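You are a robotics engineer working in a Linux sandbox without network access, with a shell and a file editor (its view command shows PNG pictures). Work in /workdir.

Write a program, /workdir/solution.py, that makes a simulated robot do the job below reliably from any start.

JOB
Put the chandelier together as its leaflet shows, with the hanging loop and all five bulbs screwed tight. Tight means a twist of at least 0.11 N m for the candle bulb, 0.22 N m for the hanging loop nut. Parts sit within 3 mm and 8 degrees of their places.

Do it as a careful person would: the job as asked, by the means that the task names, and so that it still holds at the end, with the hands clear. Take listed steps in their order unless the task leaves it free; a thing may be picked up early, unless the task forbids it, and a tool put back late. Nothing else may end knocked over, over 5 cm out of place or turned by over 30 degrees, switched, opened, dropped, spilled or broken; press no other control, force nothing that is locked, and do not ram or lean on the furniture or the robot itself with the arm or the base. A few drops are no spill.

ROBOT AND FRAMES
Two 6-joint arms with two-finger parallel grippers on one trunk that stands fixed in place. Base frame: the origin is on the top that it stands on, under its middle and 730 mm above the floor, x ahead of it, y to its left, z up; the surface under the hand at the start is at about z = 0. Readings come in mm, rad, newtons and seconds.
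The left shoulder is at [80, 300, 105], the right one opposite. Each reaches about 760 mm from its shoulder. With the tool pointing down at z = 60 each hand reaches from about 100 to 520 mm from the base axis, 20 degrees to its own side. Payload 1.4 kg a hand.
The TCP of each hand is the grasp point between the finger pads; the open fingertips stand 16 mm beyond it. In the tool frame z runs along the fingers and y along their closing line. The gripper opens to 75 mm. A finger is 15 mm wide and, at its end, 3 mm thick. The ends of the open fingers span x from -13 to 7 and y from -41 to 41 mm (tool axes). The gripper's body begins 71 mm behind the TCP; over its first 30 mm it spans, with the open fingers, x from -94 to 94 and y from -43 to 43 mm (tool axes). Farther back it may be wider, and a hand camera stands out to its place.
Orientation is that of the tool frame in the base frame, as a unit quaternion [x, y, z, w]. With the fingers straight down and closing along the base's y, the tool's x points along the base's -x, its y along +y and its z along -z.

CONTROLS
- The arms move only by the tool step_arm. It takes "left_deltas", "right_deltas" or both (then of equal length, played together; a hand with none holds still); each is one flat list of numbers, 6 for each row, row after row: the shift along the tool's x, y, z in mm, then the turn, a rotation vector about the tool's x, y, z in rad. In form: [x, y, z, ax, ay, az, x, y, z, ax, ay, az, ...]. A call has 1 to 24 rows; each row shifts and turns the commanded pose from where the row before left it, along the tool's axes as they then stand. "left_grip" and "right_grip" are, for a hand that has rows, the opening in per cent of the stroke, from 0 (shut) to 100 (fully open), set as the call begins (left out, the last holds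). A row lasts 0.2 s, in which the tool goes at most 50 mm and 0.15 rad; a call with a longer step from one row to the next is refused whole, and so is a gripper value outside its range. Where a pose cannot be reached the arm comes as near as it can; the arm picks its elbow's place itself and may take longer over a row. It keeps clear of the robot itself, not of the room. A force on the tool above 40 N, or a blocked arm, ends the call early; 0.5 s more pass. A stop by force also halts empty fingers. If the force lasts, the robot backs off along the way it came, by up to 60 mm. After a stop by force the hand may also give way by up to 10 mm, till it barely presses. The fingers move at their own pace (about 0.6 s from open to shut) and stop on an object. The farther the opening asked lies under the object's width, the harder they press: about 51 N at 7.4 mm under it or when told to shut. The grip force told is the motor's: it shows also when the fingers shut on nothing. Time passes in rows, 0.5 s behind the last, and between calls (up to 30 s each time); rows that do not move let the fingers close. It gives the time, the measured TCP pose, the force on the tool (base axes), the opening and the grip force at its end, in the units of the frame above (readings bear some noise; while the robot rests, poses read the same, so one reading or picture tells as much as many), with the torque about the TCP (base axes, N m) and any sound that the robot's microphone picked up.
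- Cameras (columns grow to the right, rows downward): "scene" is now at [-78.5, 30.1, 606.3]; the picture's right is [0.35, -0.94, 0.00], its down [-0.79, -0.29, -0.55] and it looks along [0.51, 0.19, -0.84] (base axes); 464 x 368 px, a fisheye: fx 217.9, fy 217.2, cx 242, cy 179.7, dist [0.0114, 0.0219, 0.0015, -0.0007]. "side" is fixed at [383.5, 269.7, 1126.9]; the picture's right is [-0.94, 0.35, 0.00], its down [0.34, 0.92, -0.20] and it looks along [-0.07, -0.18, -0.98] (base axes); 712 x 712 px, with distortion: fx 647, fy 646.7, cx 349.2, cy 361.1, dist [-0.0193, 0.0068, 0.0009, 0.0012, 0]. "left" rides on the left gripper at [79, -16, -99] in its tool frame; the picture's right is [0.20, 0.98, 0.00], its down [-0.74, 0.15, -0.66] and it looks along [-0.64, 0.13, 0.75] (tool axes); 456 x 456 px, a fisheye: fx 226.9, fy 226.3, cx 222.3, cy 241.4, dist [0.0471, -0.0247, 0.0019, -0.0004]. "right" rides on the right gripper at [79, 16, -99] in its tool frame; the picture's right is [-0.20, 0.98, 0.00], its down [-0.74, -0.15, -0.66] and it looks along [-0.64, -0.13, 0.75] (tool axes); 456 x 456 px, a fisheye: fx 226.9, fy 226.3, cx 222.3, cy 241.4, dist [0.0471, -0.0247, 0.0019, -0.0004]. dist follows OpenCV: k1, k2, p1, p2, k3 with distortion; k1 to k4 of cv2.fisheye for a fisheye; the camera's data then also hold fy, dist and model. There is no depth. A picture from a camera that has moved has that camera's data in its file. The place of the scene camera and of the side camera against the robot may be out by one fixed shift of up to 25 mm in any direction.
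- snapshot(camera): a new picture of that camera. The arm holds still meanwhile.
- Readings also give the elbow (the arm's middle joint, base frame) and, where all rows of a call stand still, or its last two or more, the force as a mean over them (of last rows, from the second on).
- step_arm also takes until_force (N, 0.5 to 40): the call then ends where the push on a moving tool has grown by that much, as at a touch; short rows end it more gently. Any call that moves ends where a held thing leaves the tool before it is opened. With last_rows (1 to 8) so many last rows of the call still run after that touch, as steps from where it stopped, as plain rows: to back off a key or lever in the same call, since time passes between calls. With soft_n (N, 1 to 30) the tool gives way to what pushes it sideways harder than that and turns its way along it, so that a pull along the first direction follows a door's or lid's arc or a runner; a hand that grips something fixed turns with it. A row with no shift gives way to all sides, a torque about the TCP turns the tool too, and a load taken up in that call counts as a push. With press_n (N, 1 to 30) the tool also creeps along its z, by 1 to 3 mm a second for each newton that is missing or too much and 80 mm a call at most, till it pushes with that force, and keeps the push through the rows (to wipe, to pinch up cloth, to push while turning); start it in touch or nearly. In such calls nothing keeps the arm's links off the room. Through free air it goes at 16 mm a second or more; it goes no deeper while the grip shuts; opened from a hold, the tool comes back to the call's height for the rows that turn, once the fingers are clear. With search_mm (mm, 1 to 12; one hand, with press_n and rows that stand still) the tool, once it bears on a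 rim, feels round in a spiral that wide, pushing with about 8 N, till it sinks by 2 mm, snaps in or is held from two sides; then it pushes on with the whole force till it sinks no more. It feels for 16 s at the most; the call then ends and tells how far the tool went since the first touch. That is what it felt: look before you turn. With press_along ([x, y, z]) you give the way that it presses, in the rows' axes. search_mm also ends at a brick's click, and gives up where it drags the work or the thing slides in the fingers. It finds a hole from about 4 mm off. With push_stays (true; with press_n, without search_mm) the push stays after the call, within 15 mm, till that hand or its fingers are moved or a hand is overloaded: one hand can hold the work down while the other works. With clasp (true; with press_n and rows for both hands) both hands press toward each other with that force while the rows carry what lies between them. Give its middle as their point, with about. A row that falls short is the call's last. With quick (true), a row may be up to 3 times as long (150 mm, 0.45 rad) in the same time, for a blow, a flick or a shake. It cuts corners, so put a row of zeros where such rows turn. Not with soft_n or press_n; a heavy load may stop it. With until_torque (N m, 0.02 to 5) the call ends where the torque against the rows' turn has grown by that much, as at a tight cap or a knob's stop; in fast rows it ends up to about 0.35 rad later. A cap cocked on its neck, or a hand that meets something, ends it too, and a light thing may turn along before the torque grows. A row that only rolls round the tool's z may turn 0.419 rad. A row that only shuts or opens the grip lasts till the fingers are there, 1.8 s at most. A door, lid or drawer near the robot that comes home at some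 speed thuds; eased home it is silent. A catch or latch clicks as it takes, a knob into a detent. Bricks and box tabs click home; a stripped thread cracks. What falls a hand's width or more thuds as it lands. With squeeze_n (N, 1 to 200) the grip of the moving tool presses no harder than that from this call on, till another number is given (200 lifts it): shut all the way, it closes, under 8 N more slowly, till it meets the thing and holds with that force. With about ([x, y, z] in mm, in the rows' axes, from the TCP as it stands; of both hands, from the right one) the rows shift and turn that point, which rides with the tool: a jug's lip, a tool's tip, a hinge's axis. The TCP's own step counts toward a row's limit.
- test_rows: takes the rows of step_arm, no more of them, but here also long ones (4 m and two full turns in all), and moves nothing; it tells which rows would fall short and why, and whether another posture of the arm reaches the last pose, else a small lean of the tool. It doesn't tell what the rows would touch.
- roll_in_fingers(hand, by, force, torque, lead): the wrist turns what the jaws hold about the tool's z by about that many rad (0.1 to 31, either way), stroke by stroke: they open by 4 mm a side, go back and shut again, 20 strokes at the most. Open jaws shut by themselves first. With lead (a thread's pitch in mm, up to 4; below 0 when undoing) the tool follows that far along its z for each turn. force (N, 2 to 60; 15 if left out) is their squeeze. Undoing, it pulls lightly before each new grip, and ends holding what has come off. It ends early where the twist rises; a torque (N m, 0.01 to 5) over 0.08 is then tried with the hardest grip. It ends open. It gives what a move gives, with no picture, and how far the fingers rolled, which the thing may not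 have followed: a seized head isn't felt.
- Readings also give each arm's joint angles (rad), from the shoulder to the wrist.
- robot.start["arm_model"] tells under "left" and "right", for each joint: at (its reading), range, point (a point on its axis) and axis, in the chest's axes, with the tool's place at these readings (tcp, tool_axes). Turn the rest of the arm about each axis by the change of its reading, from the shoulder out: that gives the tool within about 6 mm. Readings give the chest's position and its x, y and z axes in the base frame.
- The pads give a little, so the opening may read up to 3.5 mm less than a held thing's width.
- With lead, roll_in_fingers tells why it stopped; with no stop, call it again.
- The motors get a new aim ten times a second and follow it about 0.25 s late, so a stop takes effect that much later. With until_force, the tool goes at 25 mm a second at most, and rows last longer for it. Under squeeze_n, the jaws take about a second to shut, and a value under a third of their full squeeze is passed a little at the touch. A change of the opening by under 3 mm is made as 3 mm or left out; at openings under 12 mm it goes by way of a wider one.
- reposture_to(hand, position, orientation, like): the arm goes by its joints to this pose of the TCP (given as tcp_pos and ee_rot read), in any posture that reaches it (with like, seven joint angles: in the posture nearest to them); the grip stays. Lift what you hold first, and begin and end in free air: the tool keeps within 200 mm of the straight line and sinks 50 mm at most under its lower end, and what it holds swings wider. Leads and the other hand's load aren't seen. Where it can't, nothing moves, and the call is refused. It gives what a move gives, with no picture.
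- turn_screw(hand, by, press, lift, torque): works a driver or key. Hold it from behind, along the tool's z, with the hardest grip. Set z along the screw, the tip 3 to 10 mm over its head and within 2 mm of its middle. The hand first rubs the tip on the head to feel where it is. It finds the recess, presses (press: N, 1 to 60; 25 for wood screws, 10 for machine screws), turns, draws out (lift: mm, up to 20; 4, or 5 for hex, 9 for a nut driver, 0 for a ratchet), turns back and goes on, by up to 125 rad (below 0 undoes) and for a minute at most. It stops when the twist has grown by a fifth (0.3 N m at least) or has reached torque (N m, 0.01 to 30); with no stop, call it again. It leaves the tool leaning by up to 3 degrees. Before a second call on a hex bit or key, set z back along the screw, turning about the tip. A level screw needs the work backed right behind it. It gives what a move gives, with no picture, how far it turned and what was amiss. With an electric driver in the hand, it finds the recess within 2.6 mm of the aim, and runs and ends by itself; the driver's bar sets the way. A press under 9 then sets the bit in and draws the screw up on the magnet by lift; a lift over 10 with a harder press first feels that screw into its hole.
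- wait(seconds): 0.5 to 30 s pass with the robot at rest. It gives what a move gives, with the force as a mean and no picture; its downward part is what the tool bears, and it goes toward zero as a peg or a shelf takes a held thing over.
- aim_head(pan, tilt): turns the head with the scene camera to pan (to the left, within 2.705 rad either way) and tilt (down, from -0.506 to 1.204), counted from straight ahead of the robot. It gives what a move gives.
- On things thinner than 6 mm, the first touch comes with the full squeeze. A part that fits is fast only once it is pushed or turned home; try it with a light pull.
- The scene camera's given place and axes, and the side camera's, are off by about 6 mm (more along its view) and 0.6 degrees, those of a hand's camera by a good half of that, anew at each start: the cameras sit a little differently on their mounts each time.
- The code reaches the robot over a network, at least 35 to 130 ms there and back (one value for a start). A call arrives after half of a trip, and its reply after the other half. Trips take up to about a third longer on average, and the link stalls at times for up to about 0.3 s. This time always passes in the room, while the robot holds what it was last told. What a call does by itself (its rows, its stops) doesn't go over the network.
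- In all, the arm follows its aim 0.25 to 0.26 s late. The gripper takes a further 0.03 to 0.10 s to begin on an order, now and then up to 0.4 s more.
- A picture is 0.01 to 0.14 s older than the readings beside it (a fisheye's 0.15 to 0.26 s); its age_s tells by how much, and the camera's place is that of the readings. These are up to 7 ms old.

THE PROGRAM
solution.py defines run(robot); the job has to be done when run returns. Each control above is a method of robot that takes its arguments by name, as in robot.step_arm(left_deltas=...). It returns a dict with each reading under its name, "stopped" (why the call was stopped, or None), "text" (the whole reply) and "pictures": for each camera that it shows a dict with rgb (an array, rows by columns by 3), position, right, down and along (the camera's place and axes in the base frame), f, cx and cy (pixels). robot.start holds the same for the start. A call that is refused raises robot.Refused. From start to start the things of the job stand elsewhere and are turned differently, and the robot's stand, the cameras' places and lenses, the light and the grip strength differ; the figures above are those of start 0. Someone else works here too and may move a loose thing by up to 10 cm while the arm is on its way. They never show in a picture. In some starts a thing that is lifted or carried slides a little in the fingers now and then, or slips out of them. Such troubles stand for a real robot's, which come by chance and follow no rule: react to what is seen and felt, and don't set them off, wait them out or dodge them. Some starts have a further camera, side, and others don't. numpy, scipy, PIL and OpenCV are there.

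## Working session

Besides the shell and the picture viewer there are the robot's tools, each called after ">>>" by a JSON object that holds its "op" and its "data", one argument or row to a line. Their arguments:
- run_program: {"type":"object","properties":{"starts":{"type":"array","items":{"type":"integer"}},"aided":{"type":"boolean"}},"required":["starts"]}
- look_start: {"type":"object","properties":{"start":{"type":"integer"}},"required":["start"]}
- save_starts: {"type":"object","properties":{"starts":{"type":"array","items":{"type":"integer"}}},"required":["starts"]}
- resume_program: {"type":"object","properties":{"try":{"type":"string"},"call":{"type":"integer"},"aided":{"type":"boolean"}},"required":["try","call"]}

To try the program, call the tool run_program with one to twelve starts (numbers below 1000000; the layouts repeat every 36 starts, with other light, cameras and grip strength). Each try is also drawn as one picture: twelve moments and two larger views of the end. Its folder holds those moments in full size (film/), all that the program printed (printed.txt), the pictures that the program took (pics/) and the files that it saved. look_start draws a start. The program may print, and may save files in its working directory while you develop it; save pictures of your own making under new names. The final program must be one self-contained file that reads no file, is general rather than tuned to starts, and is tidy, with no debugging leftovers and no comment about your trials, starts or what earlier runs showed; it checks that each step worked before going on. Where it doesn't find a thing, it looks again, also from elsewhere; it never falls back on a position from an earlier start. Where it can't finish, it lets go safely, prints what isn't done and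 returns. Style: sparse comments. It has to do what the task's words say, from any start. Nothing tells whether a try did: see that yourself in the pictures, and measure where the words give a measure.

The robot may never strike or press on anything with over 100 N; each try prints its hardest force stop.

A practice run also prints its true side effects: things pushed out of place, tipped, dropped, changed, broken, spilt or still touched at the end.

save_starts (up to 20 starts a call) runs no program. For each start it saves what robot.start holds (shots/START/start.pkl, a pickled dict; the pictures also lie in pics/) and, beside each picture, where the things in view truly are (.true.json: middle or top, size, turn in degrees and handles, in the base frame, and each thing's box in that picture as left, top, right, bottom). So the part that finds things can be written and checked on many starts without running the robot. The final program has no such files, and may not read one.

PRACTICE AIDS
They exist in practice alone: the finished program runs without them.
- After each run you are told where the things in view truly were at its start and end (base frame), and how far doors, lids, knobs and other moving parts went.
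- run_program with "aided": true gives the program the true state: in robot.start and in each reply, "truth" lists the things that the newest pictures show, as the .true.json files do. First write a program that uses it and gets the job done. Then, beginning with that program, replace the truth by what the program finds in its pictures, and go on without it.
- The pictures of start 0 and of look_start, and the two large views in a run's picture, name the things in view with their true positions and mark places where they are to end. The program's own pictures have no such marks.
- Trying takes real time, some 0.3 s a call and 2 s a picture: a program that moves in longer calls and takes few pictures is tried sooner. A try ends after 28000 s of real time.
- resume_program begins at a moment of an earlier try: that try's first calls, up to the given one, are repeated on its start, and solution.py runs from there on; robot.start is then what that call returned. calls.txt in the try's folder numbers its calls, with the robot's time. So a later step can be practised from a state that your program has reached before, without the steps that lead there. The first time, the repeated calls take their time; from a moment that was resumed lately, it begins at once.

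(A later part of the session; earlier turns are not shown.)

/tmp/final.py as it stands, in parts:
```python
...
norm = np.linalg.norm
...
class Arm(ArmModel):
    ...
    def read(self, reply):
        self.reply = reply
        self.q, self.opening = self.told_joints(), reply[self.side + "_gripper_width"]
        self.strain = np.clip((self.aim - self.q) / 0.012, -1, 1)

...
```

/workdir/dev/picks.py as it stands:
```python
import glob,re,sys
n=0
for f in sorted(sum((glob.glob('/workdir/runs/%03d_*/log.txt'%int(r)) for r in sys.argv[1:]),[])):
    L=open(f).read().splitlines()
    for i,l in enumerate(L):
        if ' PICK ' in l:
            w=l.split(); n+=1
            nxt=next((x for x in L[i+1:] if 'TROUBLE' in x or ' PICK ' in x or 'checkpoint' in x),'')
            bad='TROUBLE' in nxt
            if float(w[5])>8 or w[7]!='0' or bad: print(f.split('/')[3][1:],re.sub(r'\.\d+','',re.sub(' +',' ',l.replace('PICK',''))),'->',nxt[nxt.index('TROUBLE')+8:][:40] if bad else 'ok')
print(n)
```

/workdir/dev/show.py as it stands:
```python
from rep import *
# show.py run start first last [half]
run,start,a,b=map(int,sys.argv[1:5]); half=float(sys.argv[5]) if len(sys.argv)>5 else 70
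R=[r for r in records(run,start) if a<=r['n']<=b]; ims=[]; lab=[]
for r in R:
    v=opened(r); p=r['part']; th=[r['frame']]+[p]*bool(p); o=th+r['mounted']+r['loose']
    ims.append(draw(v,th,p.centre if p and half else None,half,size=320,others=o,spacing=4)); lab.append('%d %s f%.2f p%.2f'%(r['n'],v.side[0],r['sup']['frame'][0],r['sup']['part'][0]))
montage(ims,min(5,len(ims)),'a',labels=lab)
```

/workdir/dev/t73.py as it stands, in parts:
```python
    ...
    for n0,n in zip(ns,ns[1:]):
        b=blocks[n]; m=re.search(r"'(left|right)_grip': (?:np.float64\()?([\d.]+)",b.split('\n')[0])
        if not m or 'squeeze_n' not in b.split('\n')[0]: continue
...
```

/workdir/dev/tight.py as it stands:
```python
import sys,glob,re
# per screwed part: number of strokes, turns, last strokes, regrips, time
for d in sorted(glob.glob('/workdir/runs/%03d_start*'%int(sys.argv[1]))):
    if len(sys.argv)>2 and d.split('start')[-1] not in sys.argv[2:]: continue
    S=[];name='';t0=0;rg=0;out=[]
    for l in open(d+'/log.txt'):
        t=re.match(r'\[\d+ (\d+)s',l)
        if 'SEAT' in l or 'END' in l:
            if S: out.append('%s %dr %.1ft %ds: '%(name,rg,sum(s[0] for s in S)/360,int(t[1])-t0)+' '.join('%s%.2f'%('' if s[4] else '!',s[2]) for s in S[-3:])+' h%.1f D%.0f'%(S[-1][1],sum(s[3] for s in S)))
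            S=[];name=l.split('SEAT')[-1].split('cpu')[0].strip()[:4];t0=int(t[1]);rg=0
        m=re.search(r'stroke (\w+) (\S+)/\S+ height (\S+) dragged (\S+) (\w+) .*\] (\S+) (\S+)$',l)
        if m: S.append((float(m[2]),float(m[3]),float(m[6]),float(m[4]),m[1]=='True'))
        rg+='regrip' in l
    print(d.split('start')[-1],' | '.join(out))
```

```bash
cd /workdir && for s in 80 81 82 83 84 85; do echo == $s; grep "TROUBLE\|TEXT\|STOPPED\|FAILED\|CRASH" runs/036_start$s/log.txt | cut -c1-200 | grep -v "STOPPED step_arm.*torque" | head -20; done; python3 dev/tight.py 36 2>&1 | tail -50; python3 dev/picks.py 36
```

```text
== 80
[278 467s] STOPPED step_arm stopped in row 5 (right hand): the held thing left the tool; the commanded pose is now the measured one
[284 477s] TEXT right hand out of reach, approached as far as the arm can: row 1 (row 1: the arm can't take that pose from this posture; short by 0.0 mm and 0.052 rad)
[290 488s] STOPPED step_arm stopped in row 5 (right hand): the held thing left the tool; the commanded pose is now the measured one
== 81
[162 264s] TROUBLE it is held the wrong way
[264 439s] TROUBLE it keeps swinging in the fingers
[448 712s] TROUBLE the neck isn't where it was
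== 82
[187 240s] TROUBLE it doesn't go in
[549 834s] STOPPED step_arm stopped in row 13 (left hand): the held thing left the tool; the commanded pose is now the measured one
== 83
[304 488s] STOPPED step_arm stopped in row 14 (right hand): the held thing left the tool; the commanded pose is now the measured one
[751 1073s] TEXT right hand out of reach, approached as far as the arm can: row 6 (row 6: the arm would meet the other arm; short by 3.0 mm and 0.0 rad)
[751 1073s] TROUBLE the arm fell short
[815 1214s] TEXT right hand out of reach, approached as far as the arm can: row 2 (row 2: the arm would meet the other arm; short by 3.0 mm and 0.0 rad)
[815 1214s] TROUBLE the arm fell short
[1104 1720s] TROUBLE no room to grip
== 84
[352 542s] STOPPED step_arm stopped in row 15 (left hand): the held thing left the tool; the commanded pose is now the measured one
== 85
[230 349s] STOPPED step_arm stopped in row 7 (right hand): the held thing left the tool; the commanded pose is now the measured one
[230 349s] TROUBLE stopped in row 7 (right hand): the held thing left the tool; the commanded pose is now the measured one
[295 475s] TROUBLE it is held the wrong way
[432 734s] STOPPED step_arm stopped in row 3 (right hand): the held thing left the tool; the commanded pose is now the measured one
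[510 898s] STOPPED step_arm stopped in row 9 (right hand): the held thing left the tool; the commanded pose is now the measured one
80 4 lo 13r 4.2t 361s: 0.17 0.35 0.54 h0.2 D2 | 15 b 21r 3.0t 316s: 0.15 0.29 0.57 h0.4 D-2 | 16 b 9r 3.0t 235s: 0.17 0.30 0.75 h0.7 D3 | 17 b 8r 3.0t 230s: 0.26 0.31 0.73 h0.7 D2 | 18 b 8r 3.0t 244s: 0.26 0.32 0.97 h0.7 D-0 | 19 b 8r 3.0t 236s: 0.24 0.29 0.75 h0.9 D3
81 4 lo 15r 4.1t 371s: 0.41 0.24 0.73 h0.2 D9 | 15 b 22r 3.0t 341s: 0.31 0.29 0.79 h0.5 D0 | 16 b 9r 3.0t 232s: 0.14 0.19 0.54 h0.7 D-3 | 17 b 9r 3.1t 223s: 0.29 0.35 0.96 h0.8 D0 | 18 b 8r 3.0t 191s: 0.23 0.31 0.70 h0.8 D2 | 19 b 8r 3.1t 223s: 0.19 0.31 0.62 h0.8 D1
82 4 lo 11r 4.0t 359s: 0.26 0.50 0.59 h0.2 D1 | 15 b 20r 3.0t 390s: 0.25 0.32 0.44 h0.5 D0 | 16 b 8r 3.0t 222s: 0.27 0.25 0.77 h0.6 D-0 | 17 b 10r 3.0t 254s: 0.19 0.29 0.52 h0.7 D1 | 18 b 8r 3.0t 196s: 0.24 0.32 0.62 h0.7 D0 | 19 b 8r 3.0t 253s: 0.33 0.33 0.58 h0.8 D-0
83 4 lo 12r 4.1t 300s: 0.33 0.40 0.53 h0.1 D1 | 15 b 11r 3.0t 250s: 0.17 0.33 0.61 h0.6 D2 | 16 b 10r 3.0t 366s: 0.32 0.29 0.67 h0.7 D-0 | 17 b 8r 3.0t 186s: 0.27 0.32 0.71 h0.6 D1 | 18 b 10r 3.0t 247s: 0.16 0.32 0.75 h0.7 D0 | 19 b 11r 3.0t 255s: 0.32 0.28 0.92 h0.9 D1
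84 4 lo 14r 4.2t 376s: 0.50 0.50 0.73 h0.3 D0 | 15 b 20r 3.1t 312s: 0.23 0.34 0.45 h0.5 D0 | 16 b 9r 3.0t 211s: 0.21 0.30 0.71 h0.6 D2 | 17 b 8r 3.0t 222s: 0.27 0.29 0.76 h0.8 D0 | 18 b 8r 3.0t 192s: 0.24 0.30 0.68 h1.0 D1 | 19 b 9r 3.0t 246s: 0.11 0.14 0.43 h0.7 D-0
85 4 lo 12r 4.1t 620s: 0.11 0.49 0.71 h0.2 D1 | 15 b 19r 3.0t 310s: 0.24 0.31 0.56 h0.6 D0 | 16 b 8r 3.0t 216s: 0.26 0.32 0.83 h0.7 D2 | 17 b 8r 3.1t 272s: 0.28 0.29 0.54 h0.6 D1 | 18 b 8r 3.0t 230s: 0.29 0.31 0.86 h0.9 D4 | 19 b 9r 3.0t 269s: 0.31 0.37 0.56 h0.7 D1
36_start81 [149 244s] ball right 1 direct 0 [ 506 -344 18] 45 -> it is held the wrong way
36_start81 [230 384s] ball right 0 direct 0 [ 277 -262 31] 75 -> it keeps swinging in the fingers
36_start82 [67 142s] foot right 4 direct 0 [ 229 -382 20] 52 -> it doesn't go in
36_start83 [743 1040s] sleeve right 10 relay 0 [148 305 12] -60 -> the arm fell short
36_start83 [808 1180s] sleeve right 15 relay 0 [148 305 12] -60 -> the arm fell short
36_start83 [866 1313s] sleeve right 21 relay 0 [148 305 11] -60 -> ok
36_start83 [1101 1708s] bulb left 0 direct 0 [ 414 -257 62] 52 -> no room to grip
36_start85 [222 329s] loop right 5 relay 0 [ 137 -434 10] -127 -> stopped in row 7 (right hand): the held 
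36_start85 [286 455s] loop right 7 relay 0 [ 149 -439 12] -97 -> it is held the wrong way
148
```

```bash
cd /workdir && sh dev/lg 36 81 144 450 150 | grep -v "guess\|ends\|grasp error\|take " | sed 's/np.float64//g;s/\([0-9]\.[0-9][0-9]\)[0-9]*/\1/g' | head -90
```

```text
[144 234s] seated [ 0.47 0.07 -0.41 -0. 0. 0. ] [True, True]
[144 234s] checkpoint SEAT 2 ball cpu 48
[149 244s] inspect ball 0.78 [ 2.47 1.57 1.62 0.03 -0.2 -0.18] 12.30
[149 244s] PICK ball right 1.73 direct 0 [ 506.94 -344.46 18.55] 45.00
[155 257s] retry part (0.21 86) (0.33 84)
[159 260s] retry part (0.28 73) (0.33 77)
[160 262s] width 35.40 38.40
[162 264s] refind [(0.25)] 0.22 0.65 [ 4.39 0.1 -1.35 -0.09 -0.45 0.05]
[162 264s] in hand [-4.45 0.6 5.74 0.13 0.4 -0.07]
[162 264s] TROUBLE it is held the wrong way
[162 264s] put on 2.79 release 0.00
[164 270s] enter [ 3.53 1.31 -18.1 ] [ 1.6 -3. ] [385.03 99.8 0.02]
[168 274s] retry part (0.11 98) (0.32 95)
[179 294s] find on 0.00 [ 2.89 5.21 46.86 0.13 -0.08 0. ]
[230 384s] inspect ball 1.13 [33.66 -3.92 -0.91 0.37 3.09 -0.04] 87.82
[230 384s] PICK ball right 0.05 direct 0 [ 277.35 -262.73 31.07] 75.00
[237 397s] width 34.90 38.40
[239 400s] in hand [-0.47 0.07 1.11 0. 0.04 -0.01]
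[239 400s] put on 0.04 release 0.00
[241 407s] watch 170.00
[243 407s] refind [(0.54), (0.25)] 0.28 0.30 [-0.34 0.46 -0.79 0. 0.07 -0.01]
[243 407s] enter [ 2.78 0.71 -12.7 ] [16.01 -0.5 ] [384.84 99.62 0.02]
[246 410s] refind [(0.29), (0.34)] 0.33 0.34 [ 0.07 -0.39 0.05 0. 0.01 -0.01]
[246 410s] enter [-1.94 0.99 -4.56] [-5.47 -7.69] [384.87 99.62 0.02]
[249 413s] refind [(0.48), (0.31)] 0.30 0.35 [-0.76 -0.22 0.74 0.01 -0.01 -0.01]
[249 413s] enter [-0.62 -1.12 -4.16] [-7.5 5.47] [384.88 99.61 0.02]
[252 416s] refind [(0.46), (0.28)] 0.30 0.40 [-0.92 0.51 -0.84 -0.01 0.31 0.03]
[252 416s] enter [ 2.04 3.83 -2.48] [ 290.34 -107.14] [384.9 99.62 0.02]
[253 421s] put on 0.04 release 0.00
[254 424s] watch 170.88
[256 424s] refind [(0.43), (0.22)] 0.26 0.48 [ 0.78 -0.99 1.56 0. -0.33 0. ]
[256 424s] enter [ -3.23 -3.57 -19.25] [-314.49 106.67] [384.9 99.65 0.02]
[257 427s] put on 0.03 release 0.00
[258 431s] watch 170.84
[260 431s] refind [(0.51), (0.29)] 0.32 0.33 [-0.16 0.1 -0.03 0.01 0.01 -0.03]
[260 431s] enter [ 2.38 3.27 -17.05] [14.71 10.78] [384.9 99.64 0.02]
[263 434s] refind [(0.24), (0.33)] 0.30 0.47 [-0.28 0.79 1.63 0.04 -0.68 -0.05]
[263 434s] enter [-3.79 -9.15 -4.05] [-561.29 251.64] [384.92 99.65 0.02]
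[264 439s] TROUBLE it keeps swinging in the fingers
[264 439s] put on 1.03 release 0.00
[266 443s] refind [(0.28)] 0.26 0.56 [-0.75 -0.3 -1.9 -0.05 0.72 0.08]
[266 443s] enter [ 9.03 6.02 -19.76] [ 370.68 -537.97] [384.92 99.65 0.02]
[267 445s] put on 0.36 release 0.00
[269 450s] enter [ -0.71 -2.25 -21.07] [-8.71 0. ] [384.92 99.64 0.02]
[273 455s] put down [ 0.29 -0.46 2.52 -0.06 -0.01 -0. ]
[285 482s] find on 0.00 [-2.79 -2.78 60.32 -0.07 0.02 -0. ]
[337 576s] inspect ball 0.71 [ 0.61 33.6 -0.72 -3.07 0.04 -0.6 ] 88.33
[337 576s] PICK ball right 0.42 direct 0 [ 260.63 -260.5 31.05] 82.50
[346 592s] width 34.90 38.40
[348 594s] in hand [-2.23 0.04 0.06 -0. -0. -0.02]
[348 594s] put on 0.04 release 0.00
[350 602s] watch 170.00
[352 602s] refind [(0.63), (0.24)] 0.35 0.38 [-0.72 1.01 0.02 0. 0.02 0.01]
[352 602s] enter [ -1.29 -0.31 -17.35] [-12.51 24.44] [384.9 99.7 0.02]
[355 605s] refind [(0.59), (0.23)] 0.33 0.36 [-0.31 0.94 0.21 0.01 -0.02 -0.02]
[355 605s] enter [ 3.09 -3.03 -8.56] [-9.55 4.98] [384.9 99.7 0.02]
[358 608s] refind [(0.50), (0.25)] 0.32 0.34 [-0.69 1.19 -0.06 0. 0.03 0.02]
[358 608s] enter [ 0.06 1.05 -1.94] [ 12.92 -14.83] [384.9 99.69 0.02]
[361 611s] refind [(0.49), (0.22)] 0.32 0.37 [-0.39 1.01 -0.25 0. 0.03 -0. ]
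[361 611s] enter [ 2.35 -1.58 -0.73] [ 19.38 -17.94] [384.9 99.69 0.02]
[364 614s] refind [(0.56), (0.24)] 0.34 0.37 [-0.34 0.61 -0.1 -0. 0.02 -0. ]
[364 614s] enter [-0.85 -0.31 0.03] [ 24.53 -16.45] [384.9 99.69 0.02]
[367 618s] refind [(0.57), (0.22)] 0.33 0.37 [-0.74 1.19 -0.2 -0.01 0.03 -0. ]
[367 618s] enter [-0.66 0.59 1.98] [ 1.15 10.33] [384.93 99.59 0.02]
[370 622s] refind [(0.58), (0.23)] 0.33 0.38 [-1.12 1.43 -0.02 -0. 0.05 0. ]
[370 622s] enter [-0.56 0.31 1.92] [-2.45 16.14] [384.77 99.58 0.02]
[373 625s] refind [(0.60), (0.23)] 0.35 0.38 [-0.99 1. -0.16 0.01 0.05 -0.04]
[373 625s] enter [ 0.61 -2.41 -0.35] [-18.16 1.15] [384.77 99.62 0.02]
[376 628s] refind [(0.55), (0.22)] 0.34 0.38 [-0.9 1.28 -0.22 0. 0.04 -0.03]
[376 628s] enter [-0.29 -2.72 -0.47] [-14.58 -1.03] [384.8 99.64 0.02]
[379 632s] refind [(0.55), (0.24)] 0.34 0.36 [-0.8 1.48 0.13 -0.01 0.01 0.03]
[379 632s] enter [-1.75 0.41 -4.87] [-19.23 1.77] [384.82 99.64 0.02]
[382 635s] refind [(0.59), (0.25)] 0.35 0.38 [-0.33 1.2 0.11 0.01 -0.01 -0.04]
[382 635s] enter [ 1.77 -1.41 -2.05] [-1.69 9.61] [384.81 99.64 0.02]
[385 638s] refind [(0.57), (0.27)] 0.35 0.37 [-0.08 0.21 0.18 0.01 0.01 0.01]
[385 638s] enter [-1.54 0.23 -1.76] [-2.92 2.66] [384.81 99.63 0.02]
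[388 641s] refind [(0.58), (0.20)] 0.34 0.36 [-0.66 0.78 -0.25 0.01 0.02 -0.04]
[388 641s] enter [ 2.85 -2.84 -0.24] [ 1.69 -2.53] [384.84 99.63 0.02]
[391 644s] refind [(0.56), (0.26)] 0.35 0.36 [-0.17 0.19 0.11 0. 0.01 0.01]
[391 644s] enter [ 0.02 0.03 -0.9 ] [ 6.34 -2.65] [384.84 99.63 0.02]
[394 648s] refind [(0.55), (0.24)] 0.33 0.34 [-0.99 1.26 -0.29 -0. 0.05 -0.02]
[394 648s] enter [ 0.02 -0.06 1.79] [-9.8 7.27] [384.96 99.59 0.02]
[397 651s] refind [(0.54), (0.26)] 0.33 0.35 [-0.08 -0.18 -0.17 -0. 0.01 -0.01]
[397 651s] enter [-0.26 0.13 1.57] [10.29 19.93] [384.83 99.71 0.02]
[400 654s] refind [(0.60), (0.23)] 0.35 0.37 [-0.42 -0.07 0.11 -0. 0.02 -0.01]
[400 654s] enter [ 0.68 -0.83 0.02] [12.23 -4.55] [384.86 99.69 0.02]
[403 658s] refind [(0.51), (0.23)] 0.34 0.37 [-0.03 0.51 0.09 0. 0. 0. ]
[403 658s] enter [-0.59 0.47 -1.04] [13.75 -8.7 ] [384.89 99.67 0.02]
[406 662s] refind [(0.60), (0.24)] 0.35 0.35 [-0.38 -0.09 -0.05 -0. 0.03 -0.01]
[406 662s] enter [ 0.48 -0.95 0.48] [ 2.97 -2.58] [384.81 99.68 0.02]
```

```bash
cd /workdir && sh dev/lg 36 82 66 330 120 | grep -v "guess\|ends\|grasp error\|take " | sed 's/np.float64//g;s/\([0-9]\.[0-9][0-9]\)[0-9]*/\1/g' | head -80
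```

```text
[67 142s] inspect foot 1.21 [ 0.81 -0.63 0.05 -0.01 -0.03 1.23] 0.09
[67 142s] PICK foot right 4.12 direct 0 [ 229.27 -382.19 20.24] 52.50
[74 157s] width 49.30 54
[76 159s] in hand [ 1.39 0.43 0.2 0.01 -0.02 -0. ]
[76 159s] put on 0.96 release 23.80
[79 170s] watch 170.00
[81 170s] refind [(0.44), (0.40)] 0.30 0.30 [-3.34 0.29 4.2 0.01 -0.03 -
[81 170s] enter [ 5.44 5.66 -7.69] [ 40.04 -20.48] [375.76 41.64 0.03]
[84 174s] enter [2.5 2.81 0.46] [ 32.71 -28.6 ] [375.78 41.66 0.03]
[87 176s] enter [2.37 2.7 0.46] [ 31.96 -30.29] [375.8 41.68 0.03]
[90 177s] enter [2.3 2.59 0.47] [ 28.51 -34.85] [375.82 41.68 0.03]
[93 179s] enter [2.24 2.54 0.4 ] [ 27.79 -35.86] [375.83 41.68 0.03]
[96 180s] enter [2.17 2.47 0.35] [ 27.44 -36.35] [375.85 41.68 0.03]
[99 182s] enter [2.01 2.47 0.23] [ 32.11 -27.7 ] [375.85 41.66 0.03]
[102 183s] enter [2.07 2.42 0.23] [ 29.89 -31.16] [375.86 41.66 0.03]
[105 185s] enter [2.03 2.4 0.2 ] [ 29.59 -31.45] [375.87 41.66 0.03]
[108 186s] enter [1.9 2.25 0.16] [ 26.18 -35.52] [375.88 41.67 0.03]
[111 188s] refind [(0.41), (0.42)] 0.31 0.35 [-2.99 0.36 3.73 0.01 -0.03 
[111 188s] enter [-0.86 -3.07 -0.03] [17.3 -8.6] [375.9 41.66 0.03]
[114 192s] enter [-2.11 -2.6 -0.12] [-1.57 4.71] [375.91 41.66 0.03]
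[117 193s] enter [-0.37 0.02 -0.03] [-6.04 0.14] [375.91 41.66 0.03]
[120 195s] enter [-2.6 -2.28 -0.29] [-14.7 24.79] [375.95 41.64 0.03]
[123 197s] enter [-2.66 -2.32 -0.26] [-14.47 22.23] [376.13 41.6 0.03]
[126 198s] enter [-2.39 -2.71 -0.18] [-8.6 15.62] [376.11 41.64 0.03]
[129 200s] enter [-0.94 -0.7 -0.77] [ 2.66 10.99] [376.09 41.65 0.03]
[132 202s] enter [-0.94 -0.98 -3.37] [-1.24 10.67] [376.1 41.65 0.03]
[135 203s] enter [-0.81 -1.17 -3.32] [-1.45 10.28] [376.11 41.65 0.03]
[138 205s] enter [-0.25 -0.69 -2.74] [1.73 7.68] [376.1 41.66 0.03]
[141 206s] refind [(0.41), (0.43)] 0.30 0.33 [ 0.61 -0.04 -0.87 -0. 0. -
[141 206s] enter [-1.68 -2.86 -0.02] [-18.83 14.25] [376.1 41.69 0.03]
[144 211s] enter [-1.46 -2.58 0.01] [-16.24 12.46] [376.13 41.72 0.03]
[147 213s] enter [-2.26 -0.14 -0.08] [-8.82 21.17] [376.11 41.73 0.03]
[150 215s] enter [-1.1 0.38 0.07] [-18.81 6.34] [376.1 41.72 0.03]
[153 216s] enter [-1.01 0.52 -0.02] [-22.44 -0.38] [376.1 41.7 0.03]
[156 218s] enter [-0.43 1.92 0.05] [-11.3 14.06] [376.11 41.7 0.03]
[159 220s] enter [-0. 1.91 -0.49] [-13.76 16.71] [376.11 41.68 0.03]
[162 221s] enter [-0.95 -1. -3.14] [-26.09 24.44] [376.11 41.68 0.03]
[165 223s] enter [ 0.67 -0.72 0.02] [-26.41 21.34] [376.11 41.69 0.03]
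[168 225s] enter [-2.64 -3.37 -0.27] [-18.44 22.78] [376.06 41.76 0.03]
[171 227s] refind [(0.45), (0.34)] 0.28 0.29 [-3.61 0.64 4.21 0.01 -0.04
[171 227s] enter [-2.78 -3.16 -0.16] [-15.11 16.25] [376.08 41.75 0.03]
[174 230s] enter [-3.13 -1.14 -0.09] [0.22 8.45] [376.09 41.76 0.03]
[177 232s] enter [-1.91 0.09 0.07] [7.64 2.42] [376.1 41.75 0.03]
[180 233s] enter [-0.18 0.72 -1.59] [12.99 -4.29] [376.08 41.75 0.03]
[183 235s] enter [-2.15 -2.02 -0.08] [-15.11 14.07] [376.19 41.66 0.03]
[186 238s] enter [-2.24 -2.35 -0.21] [-13.84 17.9 ] [376.03 41.79 0.03]
[187 240s] TROUBLE it doesn't go in
[188 242s] put on 0.11 release 0.00
[190 245s] refind [(0.28)] 0.22 0.36 [-3.56 0.19 7.71 -0.15 -0.46 0.12]
[190 245s] enter [ 0.23 -16.2 -18.32] [-461.52 -104.88] [376.05 41.85 0.03]
[191 248s] put on 0.09 release 0.00
[193 250s] refind [(0.14)] 0.09 0.28 [-3.29 1.75 -4.1 0.17 0.43 -0.14]
[193 250s] enter [ -7.19 7.8 -21.58] [374.63 263.7 ] [376.11 41.8 0.03]
[194 253s] put on 0.01 release 0.00
[196 256s] refind [(0.27)] 0.16 0.25 [ 2.44 0.86 0.66 0.03 0.17 -0.06]
[196 256s] enter [ 2.76 0.06 -15.85] [10.97 -7.38] [376.07 41.79 0.03]
[200 263s] retry part (0.10 98) (0.20 106)
[215 296s] find on 0.01 [ 1.22 1.86 89.61 0.07 -0.08 -0. ]
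[266 391s] inspect foot 1.03 [ 0.36 0.4 -0.07 -0. -0. 1.51] 0.42
[266 391s] PICK foot right 5.49 direct 0 [321.97 -79.64 19.97] 45.00
[273 407s] width 51.20 54
[275 410s] in hand [ 0.27 -0.06 1.33 -0. 0. 0.01]
[275 410s] put on 3.64 release 47.60
[277 417s] watch 170.00
[279 417s] refind [(0.55), (0.52)] 0.37 0.38 [ 0.2 0.08 -0.26 -0. 0. 0. ]
[279 417s] enter [ -0.79 2.41 -16.79] [10.23 -4.35] [376.17 41.7 0.03]
[282 421s] enter [ 0.85 0.05 -6.31] [ 4.77 -1.25] [376.17 41.71 0.03]
[285 423s] enter [ 0.07 -0.04 -3.01] [7.28 3.6 ] [376.17 41.72 0.03]
[288 425s] enter [-0.46 0.11 4.72] [-6.74 1.7 ] [376.24 41.83 0.03]
[291 428s] lower 86.00 [ -0.91 0.04 0.44 -11.51 10.6 0. ] [True, True] [376.21 41.76 0.03]
[294 431s] lower 47.60 [-0.26 -0.73 -3.02 -7.42 1.59 0. ] [True, True] [376.18 41.78 0.03]
[298 434s] seated [ 0.26 -0.08 -0.45 0. -0. 0. ] [True, True]
[298 434s] checkpoint SEAT 1 vase cpu 79
[303 444s] inspect vase 1.34 [ 0.4 0.19 0.1 0. -0. -0.05] 0.27
[303 444s] PICK vase right 0.76 direct 0 [ 240.59 -147.12 37.04] 52.50
[310 460s] width 42.00 43.80
[312 462s] in hand [ 1.53 -0.21 -0.32 -0.01 0.02 -0.01]
[312 462s] put on 0.22 release 11.44
[314 469s] watch 170.00
[316 469s] refind [(0.70), (0.58)] 0.47 0.47 [ 0.02 0.04 -0.03 0. 0. 0. 
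```

```bash
cd /workdir && python3 dev/show.py 36 82 71 90 45; awk '$1>=68 && $1<=90' runs/036_start82/moves.txt | cut -c1-260; sh dev/lg 36 82 66 80 160
```

```text
  68 r v42 F| q -1.08 -0.22  0.81 -0.31  0.88  1.91 | go  -473  -142   237   416   818  1646 | miss    -1     5    -7     4    -1     3 | lag    -7    10    21    21    18    12 | band  7  6 18 23 18 13 | mm [ 0.3 -1.2  0.8] [3.0, 1.7, 2.1]
  70 r v15 F| q -1.08 -0.17  0.89 -0.44  0.88  1.91 | go    -0    44    87  -130    -4    -4 | miss    -2    -1     2     0     5    -0 | lag    -7    12    18   -23   -23   -12 | band  7  6 19 22 18 13 | mm [0.2 0.3 0.4] [1.1, -0.2, 2.6]
  72 r v15 c| q -1.08 -0.14  0.92 -0.51  0.88  1.91 | go     5    28    34   -68    -9    -3 | miss    -1    -2     5    -5    -1     0 | lag     9    14    14   -17   -22   -14 | band  7  6 19 22 18 13 | mm [-0.4  0.2 -1. ] [-2.3, 0.2, 2.4]
  75 r v15 F| q -1.08 -0.23  0.81 -0.31  0.88  1.89 | go     2   -84  -119   201     0    -2 | miss     7     8    -2    -1    -3   -12 | lag     4   -15   -17    23    21    -3 | band  7  6 19 22 18 13 | mm [ 0.   0.9 -1. ] [-0.5, -0.4, -5.2]
  78 r v30 F| q  0.73  0.12 -0.14 -0.88  0.26  0.20 | go  1809   339  -951  -566  -616 -1679 | miss     8    -2    23    22   -13     4 | lag     5    23   -31    11   -12   -15 | band  7  7 18 22 18 13 | mm [ -6.   -3.7 -12.3] [-6.1, -5.5, -5.6]
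  79 l v40 F| q -0.39 -0.09  0.11 -0.85 -0.05 -0.03 | go  -636   393    11  -527   -61   -36 | miss    -4    -2    -2    -2     6    -6 | lag    -7    19    14   -25   -22   -14 | band  9  7 13 26 20 18 | mm [ 0.3 -0.5  1.7] [-0.7, 1.5, 1.5]
  82 r v12 F| q  0.74  0.12 -0.08 -0.93  0.25  0.19 | go     0     0    37   -66     0   -11 | miss     1     4    -8    28    -5    -4 | lag     5    20    25   -39    -7   -12 | band  7  7 21 20 16 13 | mm [-2.4 -2.7 -3.2] [2.6, -1.4, 9.2]
  85 r v12 c| q  0.74  0.12 -0.09 -0.92  0.24  0.18 | go     0     0     0   -19     0    -6 | miss     1     1    -1    22     2     6 | lag     5    18    25   -53    -9   -19 | band  7  7 22 22 16 13 | mm [-2.9 -2.3 -3.6] [-0.2, -2.0, 5.2]
  88 r v12 c| q  0.74  0.12 -0.09 -0.92  0.24  0.18 | go     0     0     0   -18     0    -6 | miss     1     1    -0    20    -6    -4 | lag     5    18    25   -51    -4   -14 | band  7  7 22 22 16 13 | mm [-2.4 -2.7 -3.5] [-0.9, -3.5, 5.2]
[67 142s] inspect foot 1.21 [ 0.81 -0.63 0.05 -0.01 -0.03 1.23] 0.09
[67 142s] PICK foot right 4.12 direct 0 [ 229.27 -382.19 20.24] 52.50
[69 152s] take 14 [-0.56 0.26 0.44 0. 0. 0. ]
[71 154s] take 0 [-0.16 -0.17 0.06 -0. 0. 0. ]
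[73 155s] grasp error [ 0.6 0.46 0.95 -0. -0. 0. ]
[74 157s] width 49.30 54
[76 159s] in hand [ 1.39 0.43 0.2 0.01 -0.02 -0. ]
[76 159s] put on 0.96 release 23.80
[79 170s] watch 170.00
```

View /workdir/view/a.png

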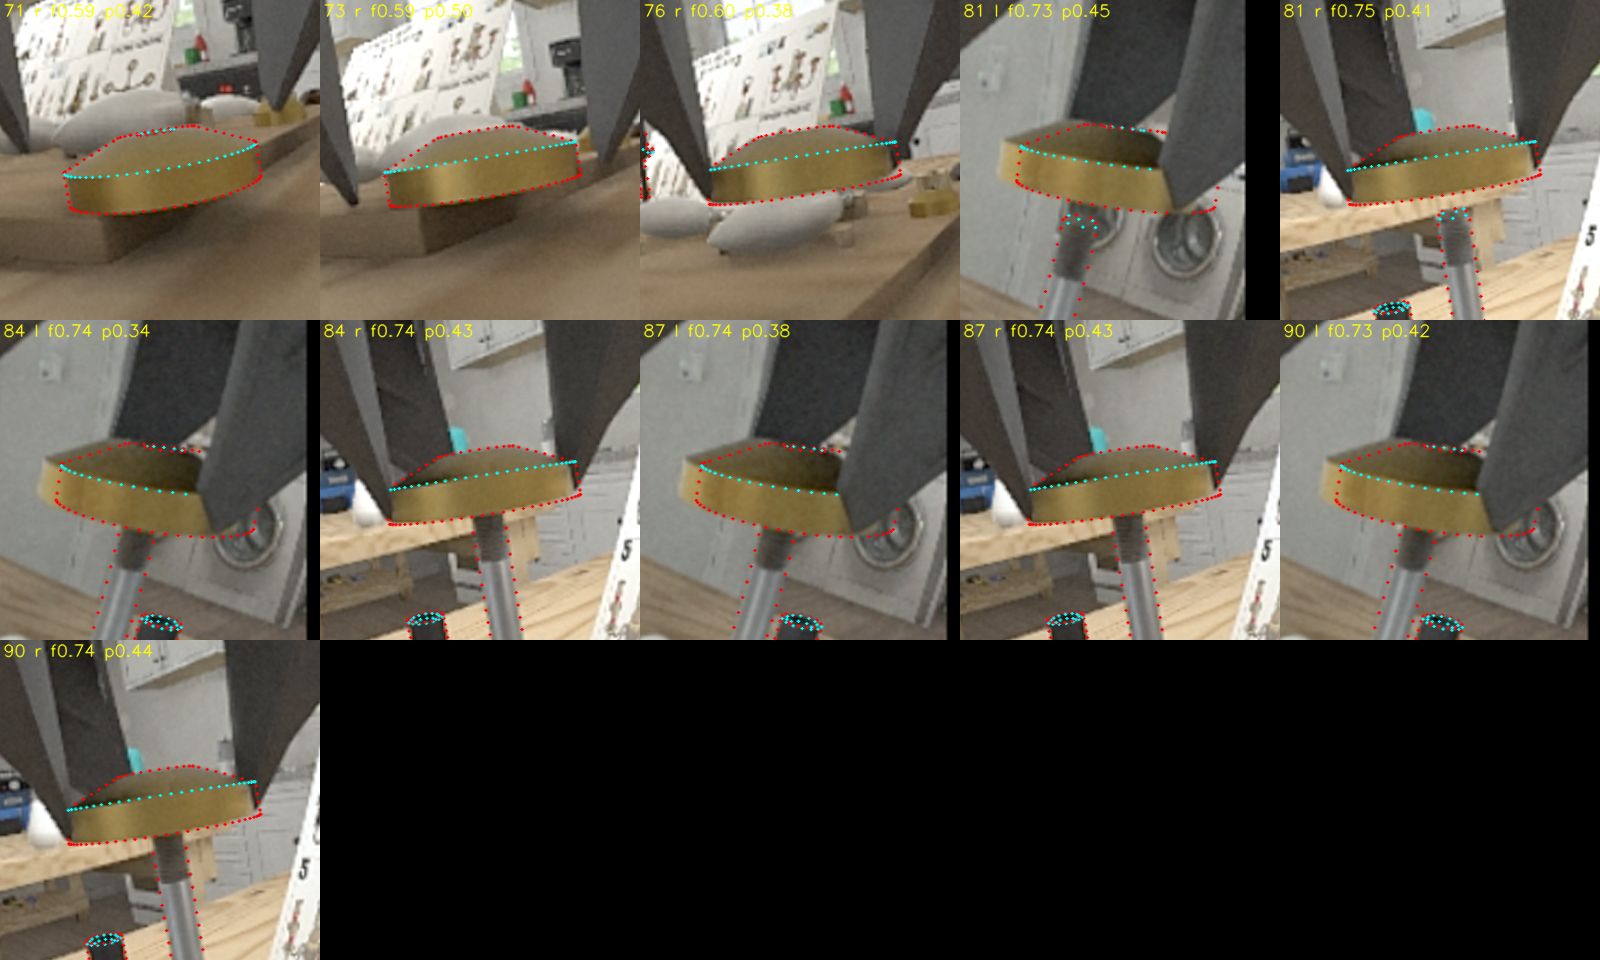

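```bash
cd /workdir && python3 dev/pick.py 32 320 36:81:149 36:81:153 36:81:162 36:81:239 36:81:243 36:81:252 36:81:263 36:81:348 36:81:352 36:81:370 36:81:406 2>&1 | tail -3; cat dev/pick.py; sh dev/lg 36 81 406 450 120 | grep -v refind
```

```text
from rep import *
# pick.py half size run:start:n[:x,y,z] ...   crops with all known things drawn
half=float(sys.argv[1]); size=int(sys.argv[2]); ims=[]; lab=[]
for a in sys.argv[3:]:
    w=a.split(':'); run,start,n=map(int,w[:3]); r=records(run,start,0,n)[-1]
    v=opened(r); p=r['part']; th=[r['frame']]+[p]*bool(p); o=th+r['mounted']+r['loose']
    c=np.array(w[3].split(','),float) if len(w)>3 else p.centre if p else None
    ims.append(draw(v,[t for t in o if t.kind!='frame'],c,half,size=size,others=o,spacing=5)); lab.append('%d %d %s p%.2f'%(start,r['n'],v.side[0],r['sup']['part'][0]))
montage(ims,min(1600//size,len(ims)),'a',labels=lab)
[406 662s] enter [ 0.48 -0.95 0.48] [ 2.97 -2.58] [384.81 99.68 0.02]
[409 666s] enter [ 0.91 -0.74 -0.21] [43.42 45.4 ] [385.01 99.67 0.02]
[412 669s] enter [-0.79 0.75 0.19] [ 15.39 -17.63] [385.03 99.71 0.02]
[415 672s] enter [-0.57 0.3 -1. ] [ 9.28 -20.38] [385.02 99.7 0.02]
[418 676s] enter [-0.17 0.11 0.91] [-7.48 8.63] [385.02 99.59 0.02]
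[421 679s] enter [-0.49 -0.16 0.9 ] [ 4.81 13.6 ] [385.01 99.7 0.02]
[424 682s] enter [-0.27 -0.25 1.37] [-0.69 2.26] [385.01 99.7 0.02]
[427 685s] enter [-0.28 -0.33 1.19] [-12.13 -0.53] [385.13 99.67 0.02]
[430 689s] enter [-0.44 -0.17 1.27] [-1.02 4.94] [384.98 99.74 0.02]
[433 693s] enter [0.22 0.28 4.08] [22.44 12.12] [385.02 99.72 0.02]
[436 697s] lower 20.00 [ 0.49 0.02 -3.88 -21.33 2.31 0. ] [True, False] [384.86 99.87 0.02]
[439 699s] lower 0.00 [ -0.66 -1.35 -17.59 -40.84 37.99 0. ] [True, False] [385.16 99.85 0.02]
[443 703s] seated [ 0.24 -0.37 -0.38 0.01 0.01 -0. ] [True, True]
[443 703s] checkpoint SEAT 3 neck cpu 159
[448 712s] inspect neck 0.00 [12.28 -8.77 3.04 -0.57 -0.28 1.51] 9.18
[448 712s] TROUBLE the neck isn't where it was
```

View /workdir/view/a.png

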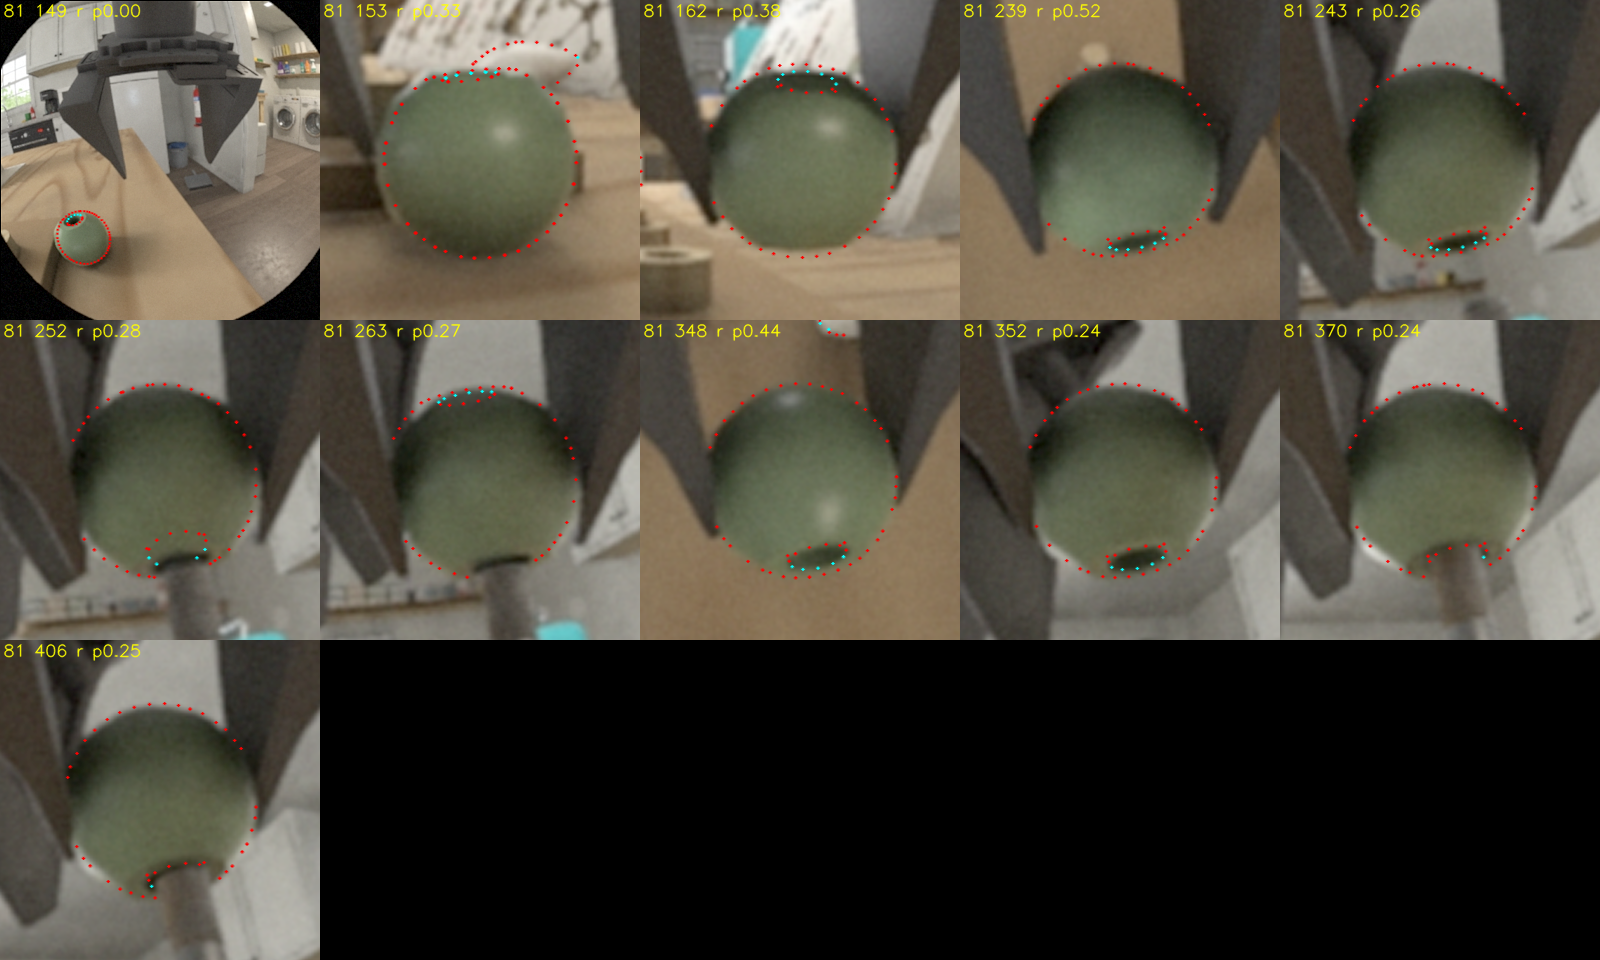

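```bash
cd /workdir && python3 - <<'E'
import glob,re,numpy as np
np.set_printoptions(precision=2,suppress=True)
W=[]
for d in sorted(glob.glob('/workdir/runs/02[8]_*')+glob.glob('/workdir/runs/03[0456]_*')):
    L=open(d+'/log.txt').read().split('\n'); kind=None
    for i,l in enumerate(L):
        if m:=re.search(r'PICK (\w+)',l): kind=m[1]
        if kind=='ball' and (m:=re.search(r'width ([\d.]+)',l)): W.append((int(d.split('start')[-1])%36,float(m[1])))
        if m:=re.search(r'\[(\d+) .*refind \[(.*?)\] ([\d.]+) ([\d.]+) \[(.*?)\]',l):
            a,b=float(m[3]),float(m[4]); x=np.array(m[5].split(),float)
            if b>max(a+0.05,0.25) and np.linalg.norm(x[3:])>0.12 and kind in('ball','foot','neck','vase'):
                nxt=next((re.sub(r'\[.*?\] ','',k,1)[:40] for k in L[i:] if 'TROUBLE' in k or 'seated' in k or 'put down' in k),'')
                print(d[14:],m[1],kind,m[2].count('(')or m[2].count(',')+1,a,b,x,nxt)
print(sorted(W))
E
```

```text
028_start51 172 ball 2 0.36 0.48 [ 0.34 -0.   -0.46 -0.02  0.12  0.03] seated [ 0.46 -0.06 -0.43  0.01  0.01 -0
028_start51 175 ball 2 0.25 0.46 [ 0.29  0.39  0.35  0.04 -0.17 -0.05] seated [ 0.46 -0.06 -0.43  0.01  0.01 -0
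030_start62 167 ball 1 0.13 0.4 [-1.19 -1.27  2.97  0.02 -0.34 -0.01] TROUBLE it is held the wrong way
030_start65 160 ball 2 0.41 0.47 [ 0.77  0.05  1.44  0.03 -0.14 -0.02] TROUBLE out of reach
034_start72 238 neck 2 0.16 0.52 [ 0.67  0.23 -2.42  0.03 -0.27 -0.02] TROUBLE it is held the wrong way
036_start81 162 ball 1 0.22 0.65 [ 4.39  0.1  -1.35 -0.09 -0.45  0.05] TROUBLE it is held the wrong way
036_start81 252 ball 2 0.3 0.4 [-0.92  0.51 -0.84 -0.01  0.31  0.03] TROUBLE it keeps swinging in the fingers
036_start81 256 ball 2 0.26 0.48 [ 0.78 -0.99  1.56  0.   -0.33  0.  ] TROUBLE it keeps swinging in the fingers
036_start81 263 ball 2 0.3 0.47 [-0.28  0.79  1.63  0.04 -0.68 -0.05] TROUBLE it keeps swinging in the fingers
036_start81 266 ball 1 0.26 0.56 [-0.75 -0.3  -1.9  -0.05  0.72  0.08] put down [ 0.29 -0.46  2.52 -0.06 -0.01 
036_start82 190 foot 1 0.22 0.36 [-3.56  0.19  7.71 -0.15 -0.46  0.12] seated [ 0.26 -0.08 -0.45  0.   -0.    0
036_start82 193 foot 1 0.09 0.28 [-3.29  1.75 -4.1   0.17  0.43 -0.14] seated [ 0.26 -0.08 -0.45  0.   -0.    0
036_start82 385 ball 2 0.32 0.54 [-0.47  1.12  0.59  0.02  0.12 -0.03] seated [-0.4   0.33 -0.3  -0.   -0.01  0
036_start84 158 ball 2 0.25 0.41 [-1.57  0.09  2.13 -0.    0.31  0.  ] seated [-0.36 -0.17 -0.5   0.    0.01 -0
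036_start84 164 ball 2 0.29 0.74 [ 2.87  0.37 -1.07  0.03 -0.28 -0.04] seated [-0.36 -0.17 -0.5   0.    0.01 -0
[(0, 34.9), (1, 37.1), (2, 37.0), (3, 35.1), (4, 35.3), (5, 34.6), (6, 37.2), (7, 35.2), (8, 37.0), (9, 34.9), (9, 34.9), (9, 35.4), (10, 35.0), (10, 37.0), (11, 34.8), (12, 37.1), (12, 37.4), (13, 34.8), (13, 35.0), (14, 36.9), (15, 36.7), (16, 36.8), (17, 35.1), (18, 34.7), (18, 35.1), (19, 35.2), (19, 36.8), (20, 37.1), (21, 37.0), (22, 37.3), (23, 36.8), (24, 37.1), (25, 34.9), (26, 34.8), (26, 37.2), (27, 37.1), (28, 37.2), (29, 36.5), (29, 36.8), (30, 35.1), (31, 34.9), (32, 37.2), (33, 36.5), (34, 37.2)]<stdin>:12: DeprecationWarning: 'count' is passed as positional argument
```

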